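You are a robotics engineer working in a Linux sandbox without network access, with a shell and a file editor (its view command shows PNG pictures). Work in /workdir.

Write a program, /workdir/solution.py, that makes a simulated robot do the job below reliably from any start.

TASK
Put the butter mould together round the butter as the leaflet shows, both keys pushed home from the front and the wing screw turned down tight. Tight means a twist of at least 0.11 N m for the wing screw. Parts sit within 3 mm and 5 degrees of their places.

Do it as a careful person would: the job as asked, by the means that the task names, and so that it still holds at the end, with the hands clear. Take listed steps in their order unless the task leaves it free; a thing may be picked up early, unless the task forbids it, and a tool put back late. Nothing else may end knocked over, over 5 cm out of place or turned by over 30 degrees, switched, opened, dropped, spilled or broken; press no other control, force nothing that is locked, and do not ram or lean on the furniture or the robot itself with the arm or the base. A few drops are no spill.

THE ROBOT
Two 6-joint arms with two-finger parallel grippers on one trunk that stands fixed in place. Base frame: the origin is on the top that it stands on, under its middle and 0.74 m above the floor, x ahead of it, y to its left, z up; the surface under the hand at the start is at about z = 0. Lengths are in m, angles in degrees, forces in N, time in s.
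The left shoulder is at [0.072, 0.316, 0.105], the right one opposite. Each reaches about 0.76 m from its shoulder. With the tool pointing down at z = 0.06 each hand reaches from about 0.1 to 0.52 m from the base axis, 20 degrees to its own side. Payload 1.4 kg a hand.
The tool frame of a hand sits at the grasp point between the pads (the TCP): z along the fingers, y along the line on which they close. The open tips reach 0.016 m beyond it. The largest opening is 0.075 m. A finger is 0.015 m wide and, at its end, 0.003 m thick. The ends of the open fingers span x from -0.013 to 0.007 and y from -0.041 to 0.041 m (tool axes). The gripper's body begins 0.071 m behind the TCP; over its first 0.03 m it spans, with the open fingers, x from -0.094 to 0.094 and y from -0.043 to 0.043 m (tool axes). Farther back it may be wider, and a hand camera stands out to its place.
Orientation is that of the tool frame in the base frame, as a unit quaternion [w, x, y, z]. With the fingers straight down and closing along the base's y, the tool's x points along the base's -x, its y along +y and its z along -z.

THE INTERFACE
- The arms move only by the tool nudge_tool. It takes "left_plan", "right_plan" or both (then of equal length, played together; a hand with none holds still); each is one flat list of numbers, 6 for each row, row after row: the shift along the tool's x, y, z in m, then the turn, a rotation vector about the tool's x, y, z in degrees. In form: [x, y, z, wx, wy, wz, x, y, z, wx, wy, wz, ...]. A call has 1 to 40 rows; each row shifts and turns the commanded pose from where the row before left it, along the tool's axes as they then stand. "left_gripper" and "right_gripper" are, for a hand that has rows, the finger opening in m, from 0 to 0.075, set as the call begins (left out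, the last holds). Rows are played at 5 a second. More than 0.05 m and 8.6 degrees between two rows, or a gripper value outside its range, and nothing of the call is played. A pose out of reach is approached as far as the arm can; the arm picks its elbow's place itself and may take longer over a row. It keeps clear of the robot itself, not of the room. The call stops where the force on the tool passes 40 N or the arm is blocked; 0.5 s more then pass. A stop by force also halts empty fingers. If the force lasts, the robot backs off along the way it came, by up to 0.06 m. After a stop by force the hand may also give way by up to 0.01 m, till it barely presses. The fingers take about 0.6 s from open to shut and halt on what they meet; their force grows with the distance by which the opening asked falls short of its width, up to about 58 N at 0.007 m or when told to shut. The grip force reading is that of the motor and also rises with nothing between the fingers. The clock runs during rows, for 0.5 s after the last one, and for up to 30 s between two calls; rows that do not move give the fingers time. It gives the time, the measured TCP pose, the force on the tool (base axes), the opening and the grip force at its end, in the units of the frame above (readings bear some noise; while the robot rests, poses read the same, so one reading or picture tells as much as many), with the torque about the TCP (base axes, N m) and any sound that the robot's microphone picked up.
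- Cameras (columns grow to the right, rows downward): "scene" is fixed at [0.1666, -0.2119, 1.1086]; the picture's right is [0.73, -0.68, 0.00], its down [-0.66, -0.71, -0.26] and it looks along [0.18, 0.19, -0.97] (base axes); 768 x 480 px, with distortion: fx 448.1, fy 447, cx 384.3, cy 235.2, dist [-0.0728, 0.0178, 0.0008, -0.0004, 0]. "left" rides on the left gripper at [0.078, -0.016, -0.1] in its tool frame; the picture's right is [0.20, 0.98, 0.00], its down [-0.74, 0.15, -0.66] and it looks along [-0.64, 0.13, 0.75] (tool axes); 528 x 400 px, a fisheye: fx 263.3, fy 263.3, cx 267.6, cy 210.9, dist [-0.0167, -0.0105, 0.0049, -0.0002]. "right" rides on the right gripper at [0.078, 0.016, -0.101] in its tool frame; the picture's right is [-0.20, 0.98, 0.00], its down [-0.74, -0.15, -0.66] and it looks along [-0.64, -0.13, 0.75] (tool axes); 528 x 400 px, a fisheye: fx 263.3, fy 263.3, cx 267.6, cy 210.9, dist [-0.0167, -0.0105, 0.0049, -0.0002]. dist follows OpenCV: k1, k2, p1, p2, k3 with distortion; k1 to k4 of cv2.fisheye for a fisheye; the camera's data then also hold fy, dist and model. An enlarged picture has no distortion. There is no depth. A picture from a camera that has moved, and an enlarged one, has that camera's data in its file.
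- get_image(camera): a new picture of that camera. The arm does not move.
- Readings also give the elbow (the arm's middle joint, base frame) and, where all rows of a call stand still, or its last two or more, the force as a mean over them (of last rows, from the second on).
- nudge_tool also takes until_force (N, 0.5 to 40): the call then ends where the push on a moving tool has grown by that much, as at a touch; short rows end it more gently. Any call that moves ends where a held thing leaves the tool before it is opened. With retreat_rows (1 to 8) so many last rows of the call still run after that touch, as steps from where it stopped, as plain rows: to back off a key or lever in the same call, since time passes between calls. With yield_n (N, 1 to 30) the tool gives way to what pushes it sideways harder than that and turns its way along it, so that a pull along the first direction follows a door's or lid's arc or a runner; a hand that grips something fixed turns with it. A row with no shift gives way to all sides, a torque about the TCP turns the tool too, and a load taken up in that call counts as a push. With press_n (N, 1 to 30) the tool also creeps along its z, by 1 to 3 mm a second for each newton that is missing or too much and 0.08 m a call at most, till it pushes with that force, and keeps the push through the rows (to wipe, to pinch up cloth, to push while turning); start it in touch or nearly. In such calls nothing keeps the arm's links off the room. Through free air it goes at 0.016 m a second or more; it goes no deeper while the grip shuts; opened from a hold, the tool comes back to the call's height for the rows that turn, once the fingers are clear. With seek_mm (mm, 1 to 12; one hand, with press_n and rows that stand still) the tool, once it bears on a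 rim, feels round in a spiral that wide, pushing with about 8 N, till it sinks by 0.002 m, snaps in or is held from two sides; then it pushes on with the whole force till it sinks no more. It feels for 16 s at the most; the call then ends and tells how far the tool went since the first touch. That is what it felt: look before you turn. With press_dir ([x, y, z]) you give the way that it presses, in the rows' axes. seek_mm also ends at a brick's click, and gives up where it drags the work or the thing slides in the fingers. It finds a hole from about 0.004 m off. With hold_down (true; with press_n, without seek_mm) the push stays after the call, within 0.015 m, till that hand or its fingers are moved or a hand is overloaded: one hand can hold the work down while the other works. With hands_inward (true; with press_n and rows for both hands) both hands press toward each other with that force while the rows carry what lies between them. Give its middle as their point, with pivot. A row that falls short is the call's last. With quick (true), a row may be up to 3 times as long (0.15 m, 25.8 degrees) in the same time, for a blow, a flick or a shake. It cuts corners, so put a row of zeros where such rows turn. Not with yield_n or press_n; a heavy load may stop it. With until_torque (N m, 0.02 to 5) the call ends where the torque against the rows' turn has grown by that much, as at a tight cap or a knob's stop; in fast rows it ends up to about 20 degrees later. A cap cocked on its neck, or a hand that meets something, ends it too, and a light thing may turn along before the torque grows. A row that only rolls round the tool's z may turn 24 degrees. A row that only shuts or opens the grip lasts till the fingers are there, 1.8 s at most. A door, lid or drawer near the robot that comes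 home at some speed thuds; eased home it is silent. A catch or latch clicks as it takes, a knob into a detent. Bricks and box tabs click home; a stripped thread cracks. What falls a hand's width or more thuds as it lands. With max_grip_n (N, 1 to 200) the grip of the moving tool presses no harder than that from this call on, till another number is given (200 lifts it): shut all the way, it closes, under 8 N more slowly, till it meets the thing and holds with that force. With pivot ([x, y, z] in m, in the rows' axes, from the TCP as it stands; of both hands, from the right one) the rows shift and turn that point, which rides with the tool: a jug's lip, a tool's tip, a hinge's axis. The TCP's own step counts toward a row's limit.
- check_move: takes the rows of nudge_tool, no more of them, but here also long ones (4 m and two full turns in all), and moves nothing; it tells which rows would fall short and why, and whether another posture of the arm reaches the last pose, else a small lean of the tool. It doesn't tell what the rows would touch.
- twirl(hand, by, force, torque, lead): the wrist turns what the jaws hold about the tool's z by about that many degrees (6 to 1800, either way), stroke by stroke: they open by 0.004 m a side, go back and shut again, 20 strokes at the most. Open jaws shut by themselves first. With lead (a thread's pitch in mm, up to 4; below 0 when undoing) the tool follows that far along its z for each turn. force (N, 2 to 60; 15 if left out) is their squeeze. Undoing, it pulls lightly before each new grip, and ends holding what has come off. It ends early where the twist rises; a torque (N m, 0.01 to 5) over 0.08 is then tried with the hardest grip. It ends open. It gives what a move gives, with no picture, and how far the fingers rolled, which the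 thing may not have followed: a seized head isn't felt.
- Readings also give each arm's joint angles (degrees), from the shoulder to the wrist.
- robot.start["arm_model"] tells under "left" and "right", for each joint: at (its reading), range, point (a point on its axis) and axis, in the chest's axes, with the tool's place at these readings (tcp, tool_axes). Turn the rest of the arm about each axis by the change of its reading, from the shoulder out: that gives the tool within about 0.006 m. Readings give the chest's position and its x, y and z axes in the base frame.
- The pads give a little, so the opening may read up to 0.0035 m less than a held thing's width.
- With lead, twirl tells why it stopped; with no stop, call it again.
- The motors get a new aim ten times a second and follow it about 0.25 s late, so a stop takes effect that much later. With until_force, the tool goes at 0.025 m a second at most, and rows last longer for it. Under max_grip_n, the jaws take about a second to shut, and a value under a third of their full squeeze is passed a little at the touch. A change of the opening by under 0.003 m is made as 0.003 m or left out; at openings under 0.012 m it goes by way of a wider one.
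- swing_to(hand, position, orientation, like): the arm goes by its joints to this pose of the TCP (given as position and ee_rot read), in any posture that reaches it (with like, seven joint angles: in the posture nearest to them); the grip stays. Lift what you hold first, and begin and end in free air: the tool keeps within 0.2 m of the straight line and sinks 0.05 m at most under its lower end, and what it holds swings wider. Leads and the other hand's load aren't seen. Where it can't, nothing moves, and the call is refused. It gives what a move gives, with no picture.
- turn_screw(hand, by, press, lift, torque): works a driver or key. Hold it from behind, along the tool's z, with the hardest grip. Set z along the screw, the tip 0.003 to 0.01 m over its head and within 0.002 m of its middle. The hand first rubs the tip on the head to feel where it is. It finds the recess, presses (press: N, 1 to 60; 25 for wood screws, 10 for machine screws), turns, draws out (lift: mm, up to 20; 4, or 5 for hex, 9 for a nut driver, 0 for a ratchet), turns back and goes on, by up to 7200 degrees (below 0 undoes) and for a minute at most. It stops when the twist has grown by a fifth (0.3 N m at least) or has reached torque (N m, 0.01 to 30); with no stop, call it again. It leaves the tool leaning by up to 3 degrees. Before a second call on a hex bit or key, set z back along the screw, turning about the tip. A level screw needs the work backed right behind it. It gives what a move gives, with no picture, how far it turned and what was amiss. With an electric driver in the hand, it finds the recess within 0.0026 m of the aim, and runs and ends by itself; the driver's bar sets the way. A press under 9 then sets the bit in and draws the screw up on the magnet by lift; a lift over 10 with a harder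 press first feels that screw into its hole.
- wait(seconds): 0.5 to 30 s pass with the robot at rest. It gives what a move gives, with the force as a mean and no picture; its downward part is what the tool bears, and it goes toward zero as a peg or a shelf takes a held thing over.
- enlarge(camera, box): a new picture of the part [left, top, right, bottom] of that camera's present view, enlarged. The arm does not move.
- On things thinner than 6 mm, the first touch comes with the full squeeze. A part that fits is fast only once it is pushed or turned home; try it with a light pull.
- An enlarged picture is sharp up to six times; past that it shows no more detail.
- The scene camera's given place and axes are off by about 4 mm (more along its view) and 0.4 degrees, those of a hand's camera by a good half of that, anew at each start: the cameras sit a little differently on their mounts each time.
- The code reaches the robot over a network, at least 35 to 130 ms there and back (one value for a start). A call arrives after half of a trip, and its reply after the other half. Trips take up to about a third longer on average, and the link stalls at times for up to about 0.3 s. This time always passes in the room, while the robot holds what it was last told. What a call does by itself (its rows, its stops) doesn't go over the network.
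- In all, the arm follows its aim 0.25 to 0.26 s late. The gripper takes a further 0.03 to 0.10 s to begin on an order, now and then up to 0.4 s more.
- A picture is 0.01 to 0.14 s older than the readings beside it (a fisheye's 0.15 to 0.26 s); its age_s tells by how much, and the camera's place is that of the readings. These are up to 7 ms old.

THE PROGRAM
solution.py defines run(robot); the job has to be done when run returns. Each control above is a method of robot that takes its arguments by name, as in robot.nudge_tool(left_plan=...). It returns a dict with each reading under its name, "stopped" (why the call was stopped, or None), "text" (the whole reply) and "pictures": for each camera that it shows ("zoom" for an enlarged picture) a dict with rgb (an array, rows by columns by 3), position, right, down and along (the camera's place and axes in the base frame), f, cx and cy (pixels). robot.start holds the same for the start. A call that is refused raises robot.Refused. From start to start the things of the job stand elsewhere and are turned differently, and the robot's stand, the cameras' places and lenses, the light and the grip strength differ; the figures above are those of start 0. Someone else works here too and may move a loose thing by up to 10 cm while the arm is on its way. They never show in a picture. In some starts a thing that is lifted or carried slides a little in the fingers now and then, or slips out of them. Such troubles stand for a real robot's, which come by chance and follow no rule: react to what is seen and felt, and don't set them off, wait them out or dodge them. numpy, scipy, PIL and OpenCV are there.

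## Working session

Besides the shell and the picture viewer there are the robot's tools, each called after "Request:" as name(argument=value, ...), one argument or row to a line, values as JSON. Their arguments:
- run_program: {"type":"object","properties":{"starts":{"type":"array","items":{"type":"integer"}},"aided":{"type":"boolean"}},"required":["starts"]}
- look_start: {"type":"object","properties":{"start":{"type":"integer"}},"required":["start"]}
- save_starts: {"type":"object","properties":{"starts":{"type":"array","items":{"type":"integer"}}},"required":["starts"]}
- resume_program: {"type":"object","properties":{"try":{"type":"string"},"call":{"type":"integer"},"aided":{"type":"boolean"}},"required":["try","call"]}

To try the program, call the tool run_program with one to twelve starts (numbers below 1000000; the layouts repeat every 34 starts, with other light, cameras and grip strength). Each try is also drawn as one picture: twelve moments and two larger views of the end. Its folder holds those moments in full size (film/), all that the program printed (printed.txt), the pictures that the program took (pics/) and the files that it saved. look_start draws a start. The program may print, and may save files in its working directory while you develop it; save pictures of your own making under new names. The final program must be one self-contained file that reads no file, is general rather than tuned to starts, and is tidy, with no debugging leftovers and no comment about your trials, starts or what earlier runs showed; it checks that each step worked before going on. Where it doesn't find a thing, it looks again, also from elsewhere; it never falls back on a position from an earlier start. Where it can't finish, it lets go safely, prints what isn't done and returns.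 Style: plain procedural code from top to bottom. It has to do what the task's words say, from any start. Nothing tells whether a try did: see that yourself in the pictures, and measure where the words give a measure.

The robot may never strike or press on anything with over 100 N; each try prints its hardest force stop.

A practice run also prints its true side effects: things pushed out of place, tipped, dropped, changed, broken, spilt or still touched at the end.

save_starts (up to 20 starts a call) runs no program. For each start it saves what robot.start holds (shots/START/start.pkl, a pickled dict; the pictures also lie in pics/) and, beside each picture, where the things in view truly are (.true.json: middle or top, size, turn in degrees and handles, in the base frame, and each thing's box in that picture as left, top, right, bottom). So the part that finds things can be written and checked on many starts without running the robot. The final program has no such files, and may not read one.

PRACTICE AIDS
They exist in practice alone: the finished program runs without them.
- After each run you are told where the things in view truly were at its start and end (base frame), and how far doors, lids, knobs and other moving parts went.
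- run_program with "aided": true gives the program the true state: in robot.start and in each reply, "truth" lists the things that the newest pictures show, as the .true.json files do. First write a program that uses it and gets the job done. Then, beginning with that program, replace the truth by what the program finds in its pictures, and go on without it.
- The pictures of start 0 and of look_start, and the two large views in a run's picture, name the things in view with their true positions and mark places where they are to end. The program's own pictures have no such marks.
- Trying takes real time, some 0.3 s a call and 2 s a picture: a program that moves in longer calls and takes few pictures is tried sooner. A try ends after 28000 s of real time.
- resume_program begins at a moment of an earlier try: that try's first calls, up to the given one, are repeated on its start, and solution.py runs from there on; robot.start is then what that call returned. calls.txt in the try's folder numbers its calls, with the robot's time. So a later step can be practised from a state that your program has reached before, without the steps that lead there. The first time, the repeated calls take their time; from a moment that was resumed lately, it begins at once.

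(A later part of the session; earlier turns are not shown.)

```bash
cd /workdir && cat s/c_vision.py s/d_find.py
```

```text
# ---------------------------------------------------------------- pictures: lens, colours, edges

COLOURS = {  # log red/green, log green/blue and log brightness, each against the table's: mean and spread
    'table': ((0.0, 0.0, -0.1), (0.07, 0.07, 0.45)),
    'wood': ((0.42, 0.52, 0.25), (0.10, 0.11, 0.40)),
    'walnut': ((0.46, 0.38, -0.50), (0.12, 0.11, 0.30)),
    'butter': ((0.29, 0.70, 0.60), (0.07, 0.11, 0.25)),
    'white': ((0.20, 0.20, 0.55), (0.07, 0.08, 0.25)),
    'robot': ((0.19, 0.17, -0.75), (0.07, 0.07, 0.35)),
}


def lens(view, X):
    """The pixels of points in the camera's frame."""
    if view.get('model') == 'fisheye':
        r = np.hypot(X[..., 0], X[..., 1]) + 1e-9
        angle = np.minimum(np.arctan2(r, X[..., 2]), 1.4)
        scale = angle * np.polyval(np.r_[view['dist'][::-1], 1], angle * angle) / r
        x, y = scale * X[..., 0], scale * X[..., 1]
    else:
        z = np.maximum(X[..., 2], MM)
        x, y = X[..., 0] / z, X[..., 1] / z
        if 'dist' in view:
            k1, k2, p1, p2, k3 = view['dist']
            r2 = np.minimum(x * x + y * y, 2.0)
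            scale = 1 + r2 * (k1 + r2 * (k2 + r2 * k3))
            x, y = x * scale + 2 * p1 * x * y + p2 * (r2 + 2 * x * x), y * scale + p1 * (r2 + 2 * y * y) + 2 * p2 * x * y
    return np.stack([view['f'] * x + view['cx'] - 0.5, view.get('fy', view['f']) * y + view['cy'] - 0.5], -1)


def pixels(view, points):
    return lens(view, apply(inv(view['pose']), points))


def in_picture(view, uv, border=4):
    height, width = view['rgb'].shape[:2]
    ok = (uv[..., 0] > border) & (uv[..., 0] < width - 1 - border) & (uv[..., 1] > border) & (uv[..., 1] < height - 1 - border)
    return ok & (norm(uv - (view['cx'], view['cy'])) < 275 - border) if view.get('model') == 'fisheye' else ok


def lookup(image, uv):
    """The picture's values at these pixels, zero outside it."""
    u, v = (uv[..., 0] + 0.5).astype(int), (uv[..., 1] + 0.5).astype(int)
    height, width = image.shape[:2]
    return image[np.clip(v, 0, height - 1), np.clip(u, 0, width - 1)] * ((u >= 0) & (u < width) & (v >= 0) & (v < height))


def tone(view):
    if 'tone' not in view:
        view['tone'] = cv2.GaussianBlur(np.log(view['rgb'].astype(np.float32) + 14), (0, 0), 0.8)
    return view['tone']


def yellowness(view):
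    """A picture in which butter stands out from all else, whatever the shadows."""
    if 'yellowness' not in view:
        view['yellowness'] = tone(view) @ np.float32([-1.5, 3, -1.5])
    return view['yellowness']


def colours(view):
    """For each material, how likely each pixel shows it."""
    if 'colours' not in view:
        wide = tone(view.get('whole', view))[::3, ::3].reshape(-1, 3)
        bluish = wide[(wide[:, 2] - wide[:, 0] > 0.15) & (wide[:, 1] > 3.8)]
        red, green, blue = cv2.split(tone(view) - (np.median(bluish, 0) if len(bluish) > 300 else np.float32([4.4, 4.6, 4.8])))
        features = red - green, green - blue, green
        cost = np.array([sum(((f - m) / s)**2 for f, m, s in zip(features, *model)) for model in COLOURS.values()])
        likely = (1 + cost / 4)**-3.5
        view['colours'] = dict(zip(COLOURS, likely / likely.sum(0)))
    return view['colours']


def edge_maps(view, blur):
    """For twelve directions, how near each pixel is to an edge across that direction."""
    if blur not in view:
        smooth = cv2.GaussianBlur(tone(view), (0, 0), 1.0)
        gx, gy = cv2.Sobel(smooth, cv2.CV_32F, 1, 0) / 4, cv2.Sobel(smooth, cv2.CV_32F, 0, 1) / 4
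        xx, xy, yy = (cv2.transform(g, np.ones((1, 3))) for g in (gx * gx, gx * gy, gy * gy))
        power, angle = (xx + yy) / (xx + yy + 0.06**2), np.arctan2(2 * xy, xx - yy)
        reach = cv2.getStructuringElement(cv2.MORPH_ELLIPSE, (blur, blur))
        maps = [cv2.dilate(np.uint8(255 * power * np.exp(4 * np.cos(angle - k * np.pi / 6) - 4)), reach) for k in range(12)]
        view[blur] = np.array([cv2.GaussianBlur(m, (0, 0), 0.5 + blur / 3) for m in maps])
    return view[blur]


def edge_support(view, uv, normals, blur):
    maps = edge_maps(view, blur)
    k = np.round(np.arctan2(normals[:, 1], normals[:, 0]) * 12 / np.pi).astype(int) % 12
    u, v = (uv[..., 0] + 0.5).astype(int), (uv[..., 1] + 0.5).astype(int)
    return maps[k, np.clip(v, 0, maps.shape[1] - 1), np.clip(u, 0, maps.shape[2] - 1)] / 255


def edges_across(image, uv, normals, reach):
    """The places and strengths of the four strongest edges along each normal."""
    s = np.arange(-reach - 2, reach + 3, dtype=np.float32)
    profile = 0
    for aside in (-2, 0, 2):
        xy = np.float32(uv[:, None] + normals[:, None] * s[:, None] + aside * (normals[:, ::-1] * (1, -1))[:, None])
        profile = profile + cv2.remap(image, xy[..., 0], xy[..., 1], cv2.INTER_LINEAR, borderMode=cv2.BORDER_REPLICATE) / 3
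    slope = norm(np.atleast_3d(profile[:, 2:] - profile[:, :-2]))
    a, b, c = slope[:, :-2], slope[:, 1:-1], slope[:, 2:]
    peaks, places = np.where((b >= a) & (b > c), b, 0), s[2:-2] + 0.5 * (a - c) / np.minimum(a - 2 * b + c, -1e-6)
    best = np.argsort(-peaks, 1)[:, :4]
    return np.take_along_axis(places, best, 1), np.take_along_axis(peaks, best, 1)


# ---------------------------------------------------------------- fitting the shapes to pictures

def covers(view, scene):
    """All that can hide something in this picture, as prisms with their pose."""
    found = [(SHAPES[thing['kind']]['prisms'], thing['pose']) for thing in scene]
    return found + ([(view['gripper'], view['pose'] @ inv(view['mount']))] if 'gripper' in view else [])


def in_sight(view, points, scene, owner=None):
    """Which points the camera sees; a point that is sunk a little in another thing than its owner still counts."""
    free, eye = in_picture(view, pixels(view, points)), view['pose'][:3, 3]
    for prisms, T in covers(view, scene):
        if free.any():
            lead = 0 if owner and T is owner['pose'] else 4 * MM
            free[free] = ~hidden(prisms, apply(inv(T), points[free] + lead * unit(eye - points[free])), apply(inv(T), eye))
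    return free


def outline(view, thing, scene, spacing):
    """The thing's edges as the picture should show them: pixels, normals, and how a twist moves them."""
    body, T, C = SHAPES.get(thing['kind'], FINGER), thing['pose'], view['pose']
    to_eye = apply(inv(T), C[:3, 3]) - body['points']
    rim = ((body['n1'] * to_eye).sum(1) > 0) != ((body['n2'] * to_eye).sum(1) > 0)
    middle, across = body['n1'] + body['n2'], np.cross(body['along'], to_eye)
    facing = unit(np.where(rim[:, None], across * np.sign((across * middle).sum(1))[:, None], middle))
    rounded = body['points'] + body['bevel'][:, None] * (facing - middle / (1 + (body['n1'] * body['n2']).sum(1))[:, None])
    points = apply(T, rounded * (1, thing.get('squeezed', 1), 1))
    uv = pixels(view, points)
    tangent = pixels(view, points + 1.5 * MM * body['along'] @ T[:3, :3].T) - uv
    spaced = np.diff(np.floor(np.cumsum(np.minimum(norm(tangent) / spacing, 1))), prepend=0) > 0
    i = np.flatnonzero(spaced & (rim | ~(body['smooth'] | (body['colour'] == 'butter'))) & in_picture(view, uv))
    i = i[in_sight(view, apply(T, body['points'][i] + 0.2 * MM * body['outward'][i]), scene, thing)]
    points, uv = points[i], uv[i]
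    slope = np.stack([pixels(view, points + 1e-5 * e) - uv for e in np.eye(3)], -1) / 1e-5
    return dict(view=view, thing=thing, uv=uv, normals=unit(tangent[i, ::-1] * (-1, 1)), scale=view['f'] / norm(points - C[:3, 3]),
                motion=np.concatenate([slope, np.cross(points[:, None], slope)], -1))


def freedom(T, shifts, turns):
    """Twists, as columns, for shifts (mm) along and turns (degrees) about the axes of T."""
    spread = np.r_[np.multiply(shifts, MM), np.multiply(turns, DEG)]
    R = T[:3, :3]
    return (np.block([[R, skew(T[:3, 3]) @ R], [np.zeros((3, 3)), R]]) * spread)[:, spread > 0]


def sliding(thing, shifts, turns):
    return freedom(shift(*thing['pose'][:3, 3]), (shifts, shifts, 0), (0, 0, turns))


def together(items, twists):
    return [(item, twists) for item in items]


def fit(views, fitted, scene, doubts, blurs=(), tolerances=(3, 1.5, 0.8, 0.5)):
    """Moves cameras and things till the edges of the fitted things match the pictures.

    Each doubt is a list of (view or thing, twists of one standard deviation), moved by the same unknowns. With blurs a
    random search comes first. Each fitted thing gets a 'match'; the unknowns are returned, doubt by doubt."""
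    ends = np.cumsum([doubt[0][1].shape[1] for doubt in doubts])
    items = {id(item): item for item in views + fitted + [item for doubt in doubts for item, _ in doubt]}
    moves = {key: np.zeros((6, ends[-1])) for key in items}
    for doubt, end in zip(doubts, ends):
        for item, twists in doubt:
            moves[id(item)][:, end - twists.shape[1]:end] += twists
    x = np.zeros(ends[-1])
    for tolerance in ([None] if blurs else []) + list(tolerances):
        terms = [outline(view, thing, scene, 5 if tolerance else 9) for view in views for thing in fitted]
        terms = [term for term in terms if len(term['uv']) > 3]
        for term in terms:
            term['slope'] = term['motion'] @ (moves[id(term['thing'])] - moves[id(term['view'])])
        step = refining_step(terms, x, tolerance) if tolerance or not terms else searching_step(terms, len(x), blurs)
        x += step
        for key, item in items.items():
            item['pose'] = screw_motion(moves[key] @ step) @ item['pose']
    for thing in fitted:
        weights = np.concatenate([term['weight'] for term in terms if term['thing'] is thing] + [np.zeros(5)])
        thing['match'], thing['edges'] = weights.mean(), len(weights) - 5
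    return np.split(x, ends[:-1])


def searching_step(terms, unknowns, blurs):
    rng = np.random.default_rng(0)
    slopes = np.concatenate([term['slope'].reshape(-1, unknowns) for term in terms])
    strength, directions = np.linalg.eigh(slopes.T @ slopes / len(slopes))
    tries = rng.normal(size=(900, unknowns)) * (np.arange(900) > 0)[:, None]
    for blur in blurs:
        score = sum(edge_support(t['view'], t['uv'] + np.moveaxis(t['slope'] @ tries.T, 2, 0), t['normals'], blur).sum(1) for t in terms)
        best = tries[np.argsort(0.004 * (tries**2).sum(1) - score / (len(slopes) / 2))[:30]]
        jitter = np.minimum(0.5, 0.25 * blur / np.sqrt(np.abs(strength) + 1e-9))
        tries = np.repeat(best, 30, 0) + (rng.normal(size=tries.shape) * jitter) @ directions.T
        tries[::30] = best
    return best[0]


def refining_step(terms, x, tolerance):
    for term in terms:
        image = yellowness(term['view']) if term['thing']['kind'] == 'butter' else tone(term['view'])
        term['places'], term['powers'] = edges_across(image, term['uv'], term['normals'], int(3 * tolerance + 3))
        term['rate'] = np.einsum('ni,nip->np', term['normals'], term['slope'])
    step = np.zeros(len(x))
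    for _ in range(6):
        H, g = np.eye(len(x)), -(x + step)
        for term in terms:
            spread = np.hypot(min(tolerance, term['thing'].get('leash', tolerance)), 0.15 * MM * term['scale'])
            misses = term['places'] - (term['rate'] @ step)[:, None]
            good = term['powers']**2 / (term['powers']**2 + 0.06**2) * np.exp(-0.5 * (misses / (1.5 * spread[:, None]))**2)
            term['weight'] = good.max(1)
            weighted = term['rate'].T * term['weight'] / (3 * spread)**2
            H, g = H + weighted @ term['rate'], g + weighted @ misses[np.arange(len(good)), good.argmax(1)]
        step = step + np.linalg.solve(H, g)
    return step


# ---------------------------------------------------------------- finding things on the table

CELL = 0.005
CELLS = np.stack(np.meshgrid(np.arange(-0.1, 0.85, CELL), np.arange(-0.85, 0.9, CELL), [0.0]), -1)[:, :, 0]
TABLE = {'inland': np.where(CELLS[..., 0] > 0, 1.0, 0.0)}
UPRIGHT = np.eye(4)


def on_map(chart, points):
    return lookup(chart, (points[..., :2] - CELLS[0, 0, :2]) / CELL)


def resting(kind, attitude):
    """The pose of a thing that lies on the table in this attitude, with its middle over the origin."""
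    corners = apply(attitude, SHAPES[kind]['corners'])
    low, high = corners.min(0), corners.max(0)
    return shift(-(low[0] + high[0]) / 2, -(low[1] + high[1]) / 2, SHAPES['slab']['high'][2] * (kind == 'butter') - low[2]) @ attitude


def middle_of(thing):
    body = SHAPES[thing['kind']]
    return apply(thing['pose'], (body['low'] + body['high']) / 2)


def unexplained(view, scene):
    """How much each pixel may show something new: not the robot, and none of the known things."""
    mask = np.ones(view['rgb'].shape[:2], np.float32)
    for thing in scene:
        for pr in SHAPES[thing['kind']]['prisms']:
            cv2.fillConvexPoly(mask, cv2.convexHull(np.int32(np.clip(pixels(view, apply(thing['pose'], pr['corners'])), -5000, 5000) + 0.5)), 0)
    return mask * (1 - colours(view)['robot'])


def colour_evidence(kind, views, scene):
    """For each picture three maps: usable pixels, those of the thing's colour, and those of the ground round it."""
    own, maps = SHAPES[kind]['colour'], []
    for view in views:
        c, usable = colours(view), unexplained(view, scene)
        like = c[own] + {'wood': 0.6 * c['walnut'], 'walnut': 0.4 * c['wood'], 'butter': 0.2 * c['wood'], 'white': 0.3 * c['wood']}[own]
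        maps.append((usable, usable * like, usable * (c['table'] + c['white'] * (own != 'white'))))
    return maps


def colour_score(views, maps, poses, body, ring):
    """How well the colours speak for a thing at each of these poses; a picture that shows otherwise counts against it."""
    score = np.zeros(len(poses))
    for view, (usable, own, ground) in zip(views, maps):
        near = np.flatnonzero(in_picture(view, pixels(view, poses[:, :3, 3]), -20))
        uv = lens(view, np.float32(apply(inv(view['pose']) @ poses[near], np.vstack([body, ring]))))
        on, round_it = uv[:, :len(body)], uv[:, len(body):]
        a, b = lookup(usable, on).mean(1), lookup(usable, round_it).mean(1)
        score[near] += np.minimum(a, b) * (2 * lookup(own, on).mean(1) * lookup(ground, round_it).mean(1) / (a * b + 0.01) - 0.5)
    return score


def candidates(kind, views, scene, attitude, near, count):
    """The places and turns at which the colours speak most for the thing."""
    rest, maps = resting(kind, attitude), colour_evidence(kind, views, scene)
    corners, body = apply(rest, SHAPES[kind]['corners']), apply(rest, SHAPES[kind]['body'][:30])
    half = corners.max(0)[:2]
    pitch = np.clip(half.min() / 3.5, 4 * MM, 20 * MM)
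    ring = np.c_[np.vstack([rect(*(2 * half + 2.5 * pitch)) * (u, v) for u, v in ((1, 1), (1, 0.35), (0.65, 1), (0.2, 1))]), np.zeros(16)]
    x, y = grid(np.arange(0.03, 0.8, pitch), np.arange(-0.8, 0.8, pitch))
    places = np.c_[x, y, np.full(len(x), body[:, 2].mean())]
    free = distance(obstacles([thing for thing in scene if {thing['kind'], kind} != {'butter', 'slab'}]), places) > 0.012
    places = places[free & (on_map(TABLE['inland'], places) > 0.01) & (True if near is None else norm(places[:, :2] - near[:2]) < near[2])]
    seen = [[lookup(m, pixels(view, places)) for m in three[:2]] for view, three in zip(views, maps)]
    usable, own = np.sum(seen, 0)
    places = places[np.argsort(0.5 * usable - own)[:min(400, np.sum(own > 0.25 * usable + 0.1))]]
    yaws = np.linspace(-np.pi, np.pi, int(np.clip(5 * half.max() / pitch, 20, 48)), endpoint=False)
    i, yaw = grid(np.arange(len(places)), yaws)
    poses = flat(places[i, 0], places[i, 1], yaw)
    score, found = colour_score(views, maps, poses, body, ring), []
    while len(found) < count and len(score) and score.max() > 0:
        k = score.argmax()
        found.append(dict(kind=kind, pose=poses[k] @ rest, colour=score[k], pitch=pitch, turn=yaws[1] - yaws[0]))
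        score[(norm(poses[:, :2, 3] - poses[k, :2, 3]) < 1.5 * half.min() + pitch) & (np.abs(wrap(yaw - yaw[k])) < 0.6)] = 0
    return found


def clearest(views, thing, scene, count):
    """The pictures that show most of the thing."""
    sizes = np.array([len(outline(view, thing, scene + [thing], 9)['uv']) for view in views])
    return [views[k] for k in np.argsort(-sizes)[:count] if sizes[k] > 5]


def find(kind, views, scene, attitudes=(UPRIGHT,), near=None, count=4, lean=0.0):
    """The thing of this kind that fits the pictures best, beside those of the scene; None if there is none."""
    found = [thing for attitude in attitudes for thing in candidates(kind, views, scene, attitude, near, count)]
    best, top = None, max([thing['colour'] for thing in found], default=0)
    for thing in found:
        chosen = clearest(views, thing, scene, 3) if thing['colour'] > 0.55 * top else []
        if chosen:
            step = thing['pitch'] / MM
            doubt = freedom(shift(*thing['pose'][:3, 3]), (step, step, 4 * lean), (lean, lean, 0.7 * thing['turn'] / DEG))
            fit(chosen, [thing], scene + [thing], [[(thing, doubt)]], (9, 5, 3), (2, 1.2))
            thing['score'] = thing['match'] + 0.25 * thing['colour'] / top
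            if thing['match'] > 0.3 and (best is None or thing['score'] > best['score']):
                best = thing
    return best


def spot(kind, views, scene, attitudes=(UPRIGHT,), near=None):
    """Searches all the pictures together and, if that leaves a doubt, each by itself; None where nothing fits well."""
    thing = find(kind, views, scene, attitudes, near)
    if thing and thing['match'] > 0.75:
        return thing
    found = [thing] + [find(kind, [view], scene, attitudes, near) for view in views]
    return max((thing for thing in found if thing and thing['match'] > 0.6 and thing['colour'] > 0.4), key=lambda thing: thing['match'], default=None)


def chart_table(views):
    """Charts how far each spot lies inside the table's edge, and returns the leaflet, whose foot covers a strip of it."""
    seen = [pixels(view, CELLS) for view in views]
    blue = np.max([lookup(colours(view)['table'], uv) * in_picture(view, uv) for view, uv in zip(views, seen)], 0) > 0.7
    count, labels, stats, _ = cv2.connectedComponentsWithStats(cv2.morphologyEx(np.uint8(blue), cv2.MORPH_OPEN, np.ones((3, 3))))
    top = np.zeros(blue.shape, np.uint8)
    cv2.fillConvexPoly(top, cv2.convexHull(cv2.findNonZero(np.uint8(labels == 1 + stats[1:, cv2.CC_STAT_AREA].argmax()))), 1)
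    TABLE['inland'] = cv2.distanceTransform(top, cv2.DIST_L2, 3) * CELL
    along, deep = grid(np.linspace(-200, 200, 17), (-88, -70))
    strips = [np.c_[along, deep], np.c_[along, -193 - deep]] + [np.c_[np.full(3, end), (-88, -75, -62)] for end in (-222, 222)]
    x, y, yaw = grid(np.arange(0.45, 0.85, 0.008), np.arange(-0.6, 0.6, 0.015), np.arange(-115, -64, 4) * DEG)
    poses = flat(x, y, yaw)
    foot, front, left, right = (on_map(blue, apply(poses, np.c_[strip, 0 * strip[:, 0]] * MM)).mean(1) for strip in strips)
    score = front - foot + 0.25 * (left + right)
    return dict(kind='leaflet', pose=poses[score.argmax()])
```

```bash
cd /workdir && cat s/e_clear.py s/f_arm.py
```

```text
# ---------------------------------------------------------------- keeping clear of things

def row_of(a, b, count, radius):
    return np.c_[np.linspace(a, b, count), np.full(count, radius)] * MM


def gripper_balls(hand, gap):
    """The gripper as balls (x, y, z, radius) in the tool frame."""
    x, y = grid(np.linspace(-85, -2, 6), np.linspace(-34, 34, 5))
    balls = [np.c_[x, y, np.full(30, -78), np.full(30, 11)] * MM, row_of((-44, 0, -110), (-44, 0, -190), 4, 31),
             row_of((0, 0, -113), (70, -15 * SIDE[hand], -113), 5, 10), row_of((86, -18 * SIDE[hand], -108), (92, -18 * SIDE[hand], -114), 2, 17)]
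    fin = np.array([(5, 16), (-5, 16), (-17, 3), (-26, -10), (-37, -24), (-50, -37), (-70, -47), (-94, -53), (-94, -68), (-40, -60), (11, -62), (9, -45),
                    (7, -30), (7, -15), (7, 0), (6, 8), (-11, 9), (-21, -4), (-31, -17), (-60, -42), (-82, -50), (-10, -15), (-15, -35)])
    thick = np.interp(fin[:, 1], (-50, -11, 16), (23, 7.2, 2.5))
    for y in (gap / MM / 2 + 0 * thick, gap / MM / 2 + thick):
        balls += [np.c_[fin[:, 0], side * y, fin[:, 1], np.where(fin[:, 1] > 10, -3, 0)] * MM for side in (-1, 1)]
    return np.vstack(balls)


ARM_BALLS = {1: row_of((0, 0, 130), (0, 0, 264), 3, 45), 2: row_of((0, 0, 60), (245, 0, 60), 6, 42),
             3: np.vstack([row_of((0, 0, 0), (74, 0, 0), 3, 42), row_of((74, 0, 45), (74, 0, 60), 2, 32)])}


def walls_of(pr):
    """Six planes (normal, offset) that enclose a prism."""
    loop = pr['loops'][0]
    if len(loop) != 4:
        loop = rect(*(pr['high'] - pr['low'])[:2], at=(pr['high'] + pr['low'])[:2] / 2)
    normals = unit((np.roll(loop, -1, 0) - loop)[:, ::-1] * (1, -1))
    planes = np.vstack([np.c_[normals, np.zeros(4), -(normals * loop).sum(1)], (0, 0, 1, -pr['high'][2]), (0, 0, -1, pr['low'][2])])
    return np.c_[planes[:, :3] @ pr['R'].T, planes[:, 3]]


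WALLS = {kind: np.array([walls_of(pr) for pr in body['prisms']]) for kind, body in SHAPES.items()}
WALLS['butter'] = np.array([walls_of(prism(rect(95, 50), 0, 35.5))])
FIXTURES = np.array([walls_of(prism(rect(200, 110, at=(-50, 0)), 0, 900))] +
                    [walls_of(prism(rect(*size, at=root[:2] / MM), 0, height)) for root in ROOT.values() for size, height in (((80, 80), 140), ((80, 204), 12))])


def obstacles(scene):
    return np.concatenate([FIXTURES] + [WALLS[thing['kind']] @ inv(thing['pose']) for thing in scene])


def distance(walls, points):
    """How far each point is from the nearest obstacle, up to 8 cm."""
    flat_points = np.float32(points.reshape(-1, 3))
    low, high = flat_points.min(0, initial=9), flat_points.max(0, initial=-9)
    near = (walls[..., :3] @ (low + high) / 2 - np.abs(walls[..., :3]) @ (high - low) / 2 + walls[..., 3]).max(1) < 0.08
    found = np.full(len(flat_points), 0.08, np.float32)
    for planes in np.float32(walls[near]):
        beyond = planes[:, :3] @ flat_points.T + planes[:, 3:]
        found = np.minimum(found, np.minimum(beyond.max(0), 0) + np.sqrt((np.maximum(beyond, 0)**2).sum(0)))
    return found.reshape(points.shape[:-1])


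def load_balls(kind, held):
    points = SHAPES[kind]['points']
    points = points[::len(points) // 70 + 1]
    return np.c_[apply(held, points), np.zeros(len(points))]


def arm_walls(hand, q):
    """An arm as an obstacle for the other one."""
    frames = links(hand, q)
    boxes = ((1, rect(90, 90), 0, 310), (2, rect(400, 90, at=(160, 0)), -30, 105), (6, rect(205, 130, at=(5, 0)), -200, 16))
    return np.array([walls_of(prism(*box)) @ inv(frames[k]) for k, *box in boxes])


def clearance(hand, q, balls, walls, floor=0.0):
    """For each posture, how far the arm and these balls of its tool keep from the obstacles and from this height."""
    frames = links(hand, q)
    points = np.concatenate([apply(frames[6], balls[:, :3])] + [apply(frames[k], b[:, :3]) for k, b in ARM_BALLS.items()], -2)
    radii = np.concatenate([balls[:, 3]] + [b[:, 3] for b in ARM_BALLS.values()])
    spare = np.minimum(distance(walls, points), points[..., 2] - floor) - radii
    upper_arm = apply(inv(frames[1]), points[..., :len(balls), :])
    upper_arm[..., 2] -= np.clip(upper_arm[..., 2], 0, 0.264)
    return np.minimum(spare.min(-1), (norm(upper_arm) - balls[:, 3]).min(-1) - 0.05)


# ---------------------------------------------------------------- grips, and where the parts belong

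def grips_at(points, tilts, yaws=(0, 180), leans=(0,)):
    """Poses of the tool in a part's frame: from above, turned, tilted about the closing line (plus: camera up), leaning sideways."""
    i, tilt, yaw, lean = grid(np.arange(len(points)), *(np.array(angles) * DEG for angles in (tilts, yaws, leans)))
    at = np.array(points)[i] * MM
    return turn('z', yaw) @ shift(at[:, 0], 0, at[:, 1]) @ turn('x', lean) @ turn('y', -tilt) @ turn('x', np.pi)


def part_type(width, opening, force, *ranked):
    """Grips come with a cost. A leaning grip only serves to reach a far part, which then settles square between the fingers."""
    grips = np.concatenate([grips for _, grips in ranked])
    awkward = np.concatenate([np.full(len(grips), cost) for cost, grips in ranked]) + 0.8 * np.arccos(np.clip(-grips[:, 2, 2], -1, 1))
    return dict(width=width * MM, opening=opening * MM, force=force, grips=grips, square=np.abs(grips[:, 2, 1]) < 0.01, awkward=awkward)


TILTS, FEW_TILTS = (0, 8, -8, 16, -16, 25, -25, 35, -35), (0, -18, -35)
PARTS = {
    'pattern': part_type(52, 75, 200, (0, grips_at([(0, 18)], TILTS)), (0.35, grips_at([(35, 20)], (15, 17))), (0.8, grips_at([(0, 20)], FEW_TILTS, leans=(5, -5)))),
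    'butter': part_type(50, 72, 5, (0, grips_at([(0, 23)], TILTS)), (0.15, grips_at([(0, 28)], TILTS)), (0.3, grips_at([(9, 32), (13, 31)], (0, -3))),
                        (0.8, grips_at([(0, 28)], FEW_TILTS, leans=(7, -7)))),
    'side': part_type(10, 28, 200, (0, grips_at([(68, 56)], TILTS)), (0.9, grips_at([(0, 68), (12, 68)], TILTS))),
    'end': part_type(10, 28, 200, (0, grips_at([(0, 51)], TILTS)), (0.1, grips_at([(10, 51)], TILTS)), (0.5, grips_at([(0, 58), (10, 58)], TILTS))),
    'press': part_type(25.8, 46, 200, (0, grips_at([(0, 29)], TILTS, range(0, 360, 45))), (0.3, grips_at([(0, 33)], TILTS, range(0, 360, 45)))),
    'bar': part_type(54, 75, 200, (0, grips_at([(0, 18)], TILTS)), (0.8, grips_at([(0, 22)], FEW_TILTS, leans=(7, -7)))),
    'key': part_type(14, 36, 200, (0, shift(y=-0.025) @ grips_at([(0, 19.5)], (-27, -33, -38), (-90,))), (0, shift(y=-0.018) @ grips_at([(0, 19)], (0, 15, -15, -30), (90, -90))),
                     (0.8, shift(y=-0.018) @ grips_at([(0, 22)], FEW_TILTS, (90, -90), (12, -12)))),
    'screw': part_type(50, 72, 200, (0, shift(z=0.042) @ grips_at([(0, 0)], (0, 12, -12, 25, -25, 40, -40, 55, -55, 70, -70), (90, -90)) @ shift(z=-0.006))),
}


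def step(name, kind, place, hover, near, let_go=(-1.5, -1.5)):
    """A part's place on the base, with two stations on the way there and the least and most height at which it is let go (mm)."""
    turns = {'key': [0], 'screw': range(0, 360, 30)}.get(kind, [0, 180])
    return dict(name=name, kind=kind, places=flat(place[0] * MM, place[1] * MM, (place[3] + np.array(turns)) * DEG) @ shift(z=place[2] * MM),
                hover=np.array(hover) * MM, near=np.array(near) * MM, let_go=np.array(let_go) * MM)


STEPS = (
    step('pattern block', 'pattern', (0, 0, 31.9, 0), (0, 0, 30), (0, 0, 10.5), (-1, 0)),
    step('butter', 'butter', (0, 0, 43.9, 0), (0, 0, 25), (0, 0, 4)),
    step('back side', 'side', (0, 32.03, 23.3, 0), (0, 10, 66), (0, 0, 12), (1, 4.5)),
    step('front side', 'side', (0, -32.03, 23.3, 0), (0, -10, 66), (0, 0, 12), (1, 4.5)),
    step('first end board', 'end', (55.05, 0, 31.9, 90), (0, 0, 72), (0, 0, 59), (3, 16)),
    step('second end board', 'end', (-55.05, 0, 31.9, 90), (0, 0, 72), (0, 0, 59), (3, 16)),
    step('pressing block', 'press', (0, 0, 75.9, 0), (0, 0, 32), (0, 0, 16), (0, 3)),
    step('bridge bar', 'bar', (0, 0, 115.9, 0), (0, 0, 60), (0, 0, 44), (-1, 2)),
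    step('first key', 'key', (100, -0.45, 131.9, 0), (0, -50, 18), (0, -37, 1.2)),
    step('second key', 'key', (-100, -0.45, 131.9, 0), (0, -50, 18), (0, -37, 1.2)),
    step('wing screw', 'screw', (0, 0, 125, 0), (0, 0, 25), (0, 0, 10)),
)


# ---------------------------------------------------------------- moving an arm

ROBOT = {}
ARMS = {hand: dict(offset=np.zeros(6), usual=np.zeros(6), sag=np.zeros(6), pull=np.zeros(6), load=None) for hand in SIDE}
THINGS = []
FRICTION = np.array([0.25, 0.7, 0.6, 0.6, 0.45, 0.45]) * DEG
PARKED = np.array([25, -30, 10, 80, 0, 0]) * DEG
UP = np.array([0, 0, 1.0])


class Trouble(Exception):
    """A step did not go as meant; the caller looks again and tries anew."""


def own_side(hand, q):
    return q * (SIDE[hand], 1, 1, 1, SIDE[hand], SIDE[hand])


def tool_as_read(reply, hand):
    w, x, y, z = reply[hand + '_ee_rot']
    T = shift(*reply[hand + '_position'])
    T[:3, :3] = Rotation.from_quat([x, y, z, w]).as_matrix()
    return T


def camera_as_read(picture):
    T = shift(*picture['position'])
    T[:3, :3] = Rotation.from_matrix(np.c_[picture['right'], picture['down'], picture['along']]).as_matrix()
    return T


def take_readings(reply):
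    for hand, arm in ARMS.items():
        arm.update(q=joints_for(hand, tool_as_read(reply, hand)) + arm['offset'], gap=reply[hand + '_finger_gap'])
    return reply


def begin(robot):
    ROBOT['robot'] = robot
    take_readings(robot.start)
    for hand, arm in ARMS.items():
        T = tool_as_read(robot.start, hand)
        mount = inv(T) @ camera_as_read(robot.start['pictures'][hand])
        arm.update(command=T, aim=arm['q'], given_mount=mount, mount=mount)


def tool(hand):
    return forward(hand, ARMS[hand]['q'])


def room(hand, q):
    """How far a posture is from a stretched arm and from the ends of the joints' ranges, which hold for the angles as read."""
    return np.fmin(leeway(q - ARMS[hand]['offset']), (q[..., 2] + 60 * DEG) / 3)


def set_offset(hand, offset):
    """Sets by how much the joints truly differ from their readings."""
    arm = ARMS[hand]
    arm.update(q=arm['q'] + offset - arm['offset'], aim=arm['aim'] + offset - arm['offset'], offset=offset)


def regain(hand):
    """After a stop the commanded pose is unknown: sets it to where the arm is."""
    arm = ARMS[hand]
    T = forward(hand, np.clip(arm['q'] - arm['offset'], LOW + 0.3 * DEG, HIGH - 0.3 * DEG))
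    x, y, z, w = Rotation.from_matrix(T[:3, :3]).as_quat()
    try:
        take_readings(ROBOT['robot'].swing_to(hand=hand, position=T[:3, 3].tolist(), orientation=[float(w), float(x), float(y), float(z)]))
    except ROBOT['robot'].Refused:
        pass
    arm.update(command=T, aim=joints_for(hand, T) + arm['offset'], sag=np.zeros(6), pull=np.zeros(6))


def play(hand, path, opening=None, **options):
    """Sends the arm through these postures, a row each, leading every joint by its friction."""
    arm, rows = ARMS[hand], []
    for q in path:
        arm['pull'] = np.clip(arm['pull'] + (q - arm['aim']) / (0.1 * DEG), -1, 1)
        T = forward(hand, np.clip(q - arm['offset'] + arm['sag'] + arm['pull'] * FRICTION, LOW + 0.3 * DEG, HIGH - 0.3 * DEG))
        step = step_of(inv(arm['command']) @ T)
        for left in range(int(max(norm(step[:3]) / 0.049, norm(step[3:]) / (8.5 * DEG))) + 1, 0, -1):
            step = step_of(inv(arm['command']) @ T) / left
            arm['command'] = arm['command'] @ shift(*step[:3]) @ screw_motion(np.r_[0, 0, 0, step[3:]])
            rows.append(np.r_[step[:3], step[3:] / DEG])
        arm['aim'] = q
    if opening is not None:
        options[hand + '_gripper'] = float(opening)
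    for first in range(0, len(rows), 40):
        reply = take_readings(ROBOT['robot'].nudge_tool(**{hand + '_plan': np.ravel(rows[first:first + 40]).tolist()}, **options))
        fault = reply['stopped'] or next((key for key in reply if 'out of reach' in key), None)
        if fault:
            regain(hand)
            raise Trouble(f'the {hand} arm stopped: {fault}')
    return reply


def paced(hand, postures, speed=0.2):
    """Rows along the joint path through these postures, at about this speed of the tool (m/s)."""
    dense = np.vstack([np.linspace(a, b, 20, endpoint=False) for a, b in zip(postures, postures[1:])] + [postures[-1]])
    T = forward(hand, dense)
    steps = inv(T[:-1]) @ T[1:]
    length = np.r_[0, np.cumsum(np.maximum(norm(steps[:, :3, 3]), 0.33 * Rotation.from_matrix(steps[:, :3, :3]).magnitude()) + 1e-9)]
    at = np.linspace(0, length[-1], int(length[-1] / (0.2 * speed)) + 2)[1:]
    return list(np.array([np.interp(at, length, joint) for joint in dense.T]).T)


def upright_enough(hand, T):
    """The postures for these poses, with the tool leaning outward where the wrist cannot bend or the arm cannot reach far enough."""
    at = T[..., None, :3, 3]
    about = shift(*np.moveaxis(at, -1, 0)) @ turn('z', np.arctan2(at[..., 1] - ROOT[hand][1], at[..., 0] - ROOT[hand][0]))
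    q = joints_for(hand, about @ turn('y', -np.arange(0, 50, 0.5) * DEG) @ inv(about) @ T[..., None, :, :])
    fine = (q[..., 3] - ARMS[hand]['offset'][3] < HIGH[3] - 1.2 * DEG) & (q[..., 2] > -62 * DEG)
    if not fine.any(-1).all():
        raise Trouble(f'a pose is beyond the {hand} arm')
    return np.take_along_axis(q, fine.argmax(-1)[..., None, None], -2)[..., 0, :]


def slide(hand, goal, speed=0.04):
    """Takes the tool to a pose on the straight way."""
    T = forward(hand, ARMS[hand]['aim'])
    way = step_of(inv(T) @ goal)
    poses = np.array([T @ shift(*way[:3] * share) @ screw_motion(np.r_[0, 0, 0, way[3:] * share]) for share in np.linspace(0, 1, 7)])
    play(hand, paced(hand, upright_enough(hand, poses), speed))


def move_by(hand, shifts, speed=0.06):
    slide(hand, shift(*shifts) @ forward(hand, ARMS[hand]['aim']), speed)


def easing(hand, q, away):
    """The last rows into a posture: every joint comes the same way each time, so it stops alike each time."""
    T = forward(hand, q)
    twists = joint_twists(hand, q)
    sideways = np.sign((twists[:3] - skew(T[:3, 3]) @ twists[3:]).T @ away + 1e-3)
    rates = np.nan_to_num(joints_for(hand, shift(*unit(away) * 0.004) @ T) - q) / DEG
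    back = np.where(np.abs(rates) > 0.15, np.sign(rates), sideways) * (0.6, 1, 1, 1, 0.7, 0.7)
    return [q + back * share * DEG for share in (1, 1, 0.65, 0.35, 0.15, 0.05, 0)]


def arrive(hand, q, away, way=(), opening=None):
    """Goes along the way and eases into the posture."""
    last = easing(hand, q, np.array(away, float))
    play(hand, paced(hand, [ARMS[hand]['aim'], *way, last[0]]) + last[1:], opening)


def trim(hand, most=2 * DEG):
    """What the joints now fall short of their aim is made up from the next move on."""
    arm = ARMS[hand]
    arm['sag'] = np.clip(arm['sag'] + 0.6 * (arm['aim'] - arm['q']), -most, most)


def set_fingers(hand, opening, force=200):
    play(hand, [ARMS[hand]['aim']], opening, max_grip_n=force)


def balls_of(hand, gap=None):
    arm = ARMS[hand]
    balls = gripper_balls(hand, arm['gap'] if gap is None else gap)
    return np.vstack([balls, load_balls(arm['load']['kind'], arm['held'])]) if arm['load'] else balls


def standing(*but):
    """The things that are in no hand, without these."""
    skipped = [id(thing) for thing in but] + [id(arm['load']) for arm in ARMS.values()]
    return [thing for thing in THINGS if id(thing) not in skipped]


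def route(hand, goal, gap=None):
    """Postures between the present one and the goal that keep the arm and its load clear."""
    start, balls, rng = ARMS[hand]['aim'], balls_of(hand, gap), np.random.default_rng(1)
    walls = np.concatenate([obstacles(standing()), arm_walls(OTHER[hand], ARMS[OTHER[hand]]['q'])])
    ends = np.array([start, goal])
    at_ends, places = clearance(hand, ends, balls, walls), forward(hand, ends)[:, :3, 3]
    lifts = np.array([0, -0.6, -1, 0.3, 0, 0]) * rng.uniform(0, 40 * DEG, (240, 2, 1))
    scatter = rng.normal(size=(240, 2, 6)) * np.linspace(0, 25 * DEG, 240)[:, None, None] * (0.6, 0.8, 0.8, 1, 1, 1)
    vias = np.clip(ends + lifts + scatter, LOW + 6 * DEG, HIGH - 4 * DEG)
    ways = [ends] + sorted((np.vstack([start, via, goal]) for via in vias), key=lambda way: np.abs(np.diff(way, axis=0)).max(1).sum())
    for margin in (0.03, 0.012):
        for way in ways:
            q = np.array(paced(hand, way, 0.07))
            frames = links(hand, q)
            need = np.minimum(margin, (at_ends - 2 * MM + 6 * margin * norm(frames[6][:, None, :3, 3] - places)).min(1))
            if norm(frames[4][:, :2, 3] - ROOT[hand][:2]).min() > 0.07 and all(np.all(clearance(hand, q[k::3], balls, walls) > need[k::3]) for k in range(min(3, len(q)))):
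                return list(way[1:-1])
    raise Trouble(f'no clear way for the {hand} arm')


def travel(hand, q, away=None, opening=None):
    """Takes the arm to a posture by a clear way; with away, it eases in from that side."""
    set_offset(hand, ARMS[hand]['usual'])
    way = route(hand, q, None if opening is None else max(opening, ARMS[hand]['gap']))
    ARMS[hand]['sag'] = np.zeros(6)
    if away is None:
        play(hand, paced(hand, [ARMS[hand]['aim'], *way, q]), opening)
    else:
        arrive(hand, q, away, way, opening)


def park(hand):
    if np.abs(ARMS[hand]['aim'] - own_side(hand, PARKED)).max() > 10 * DEG:
        travel(hand, own_side(hand, PARKED))
```

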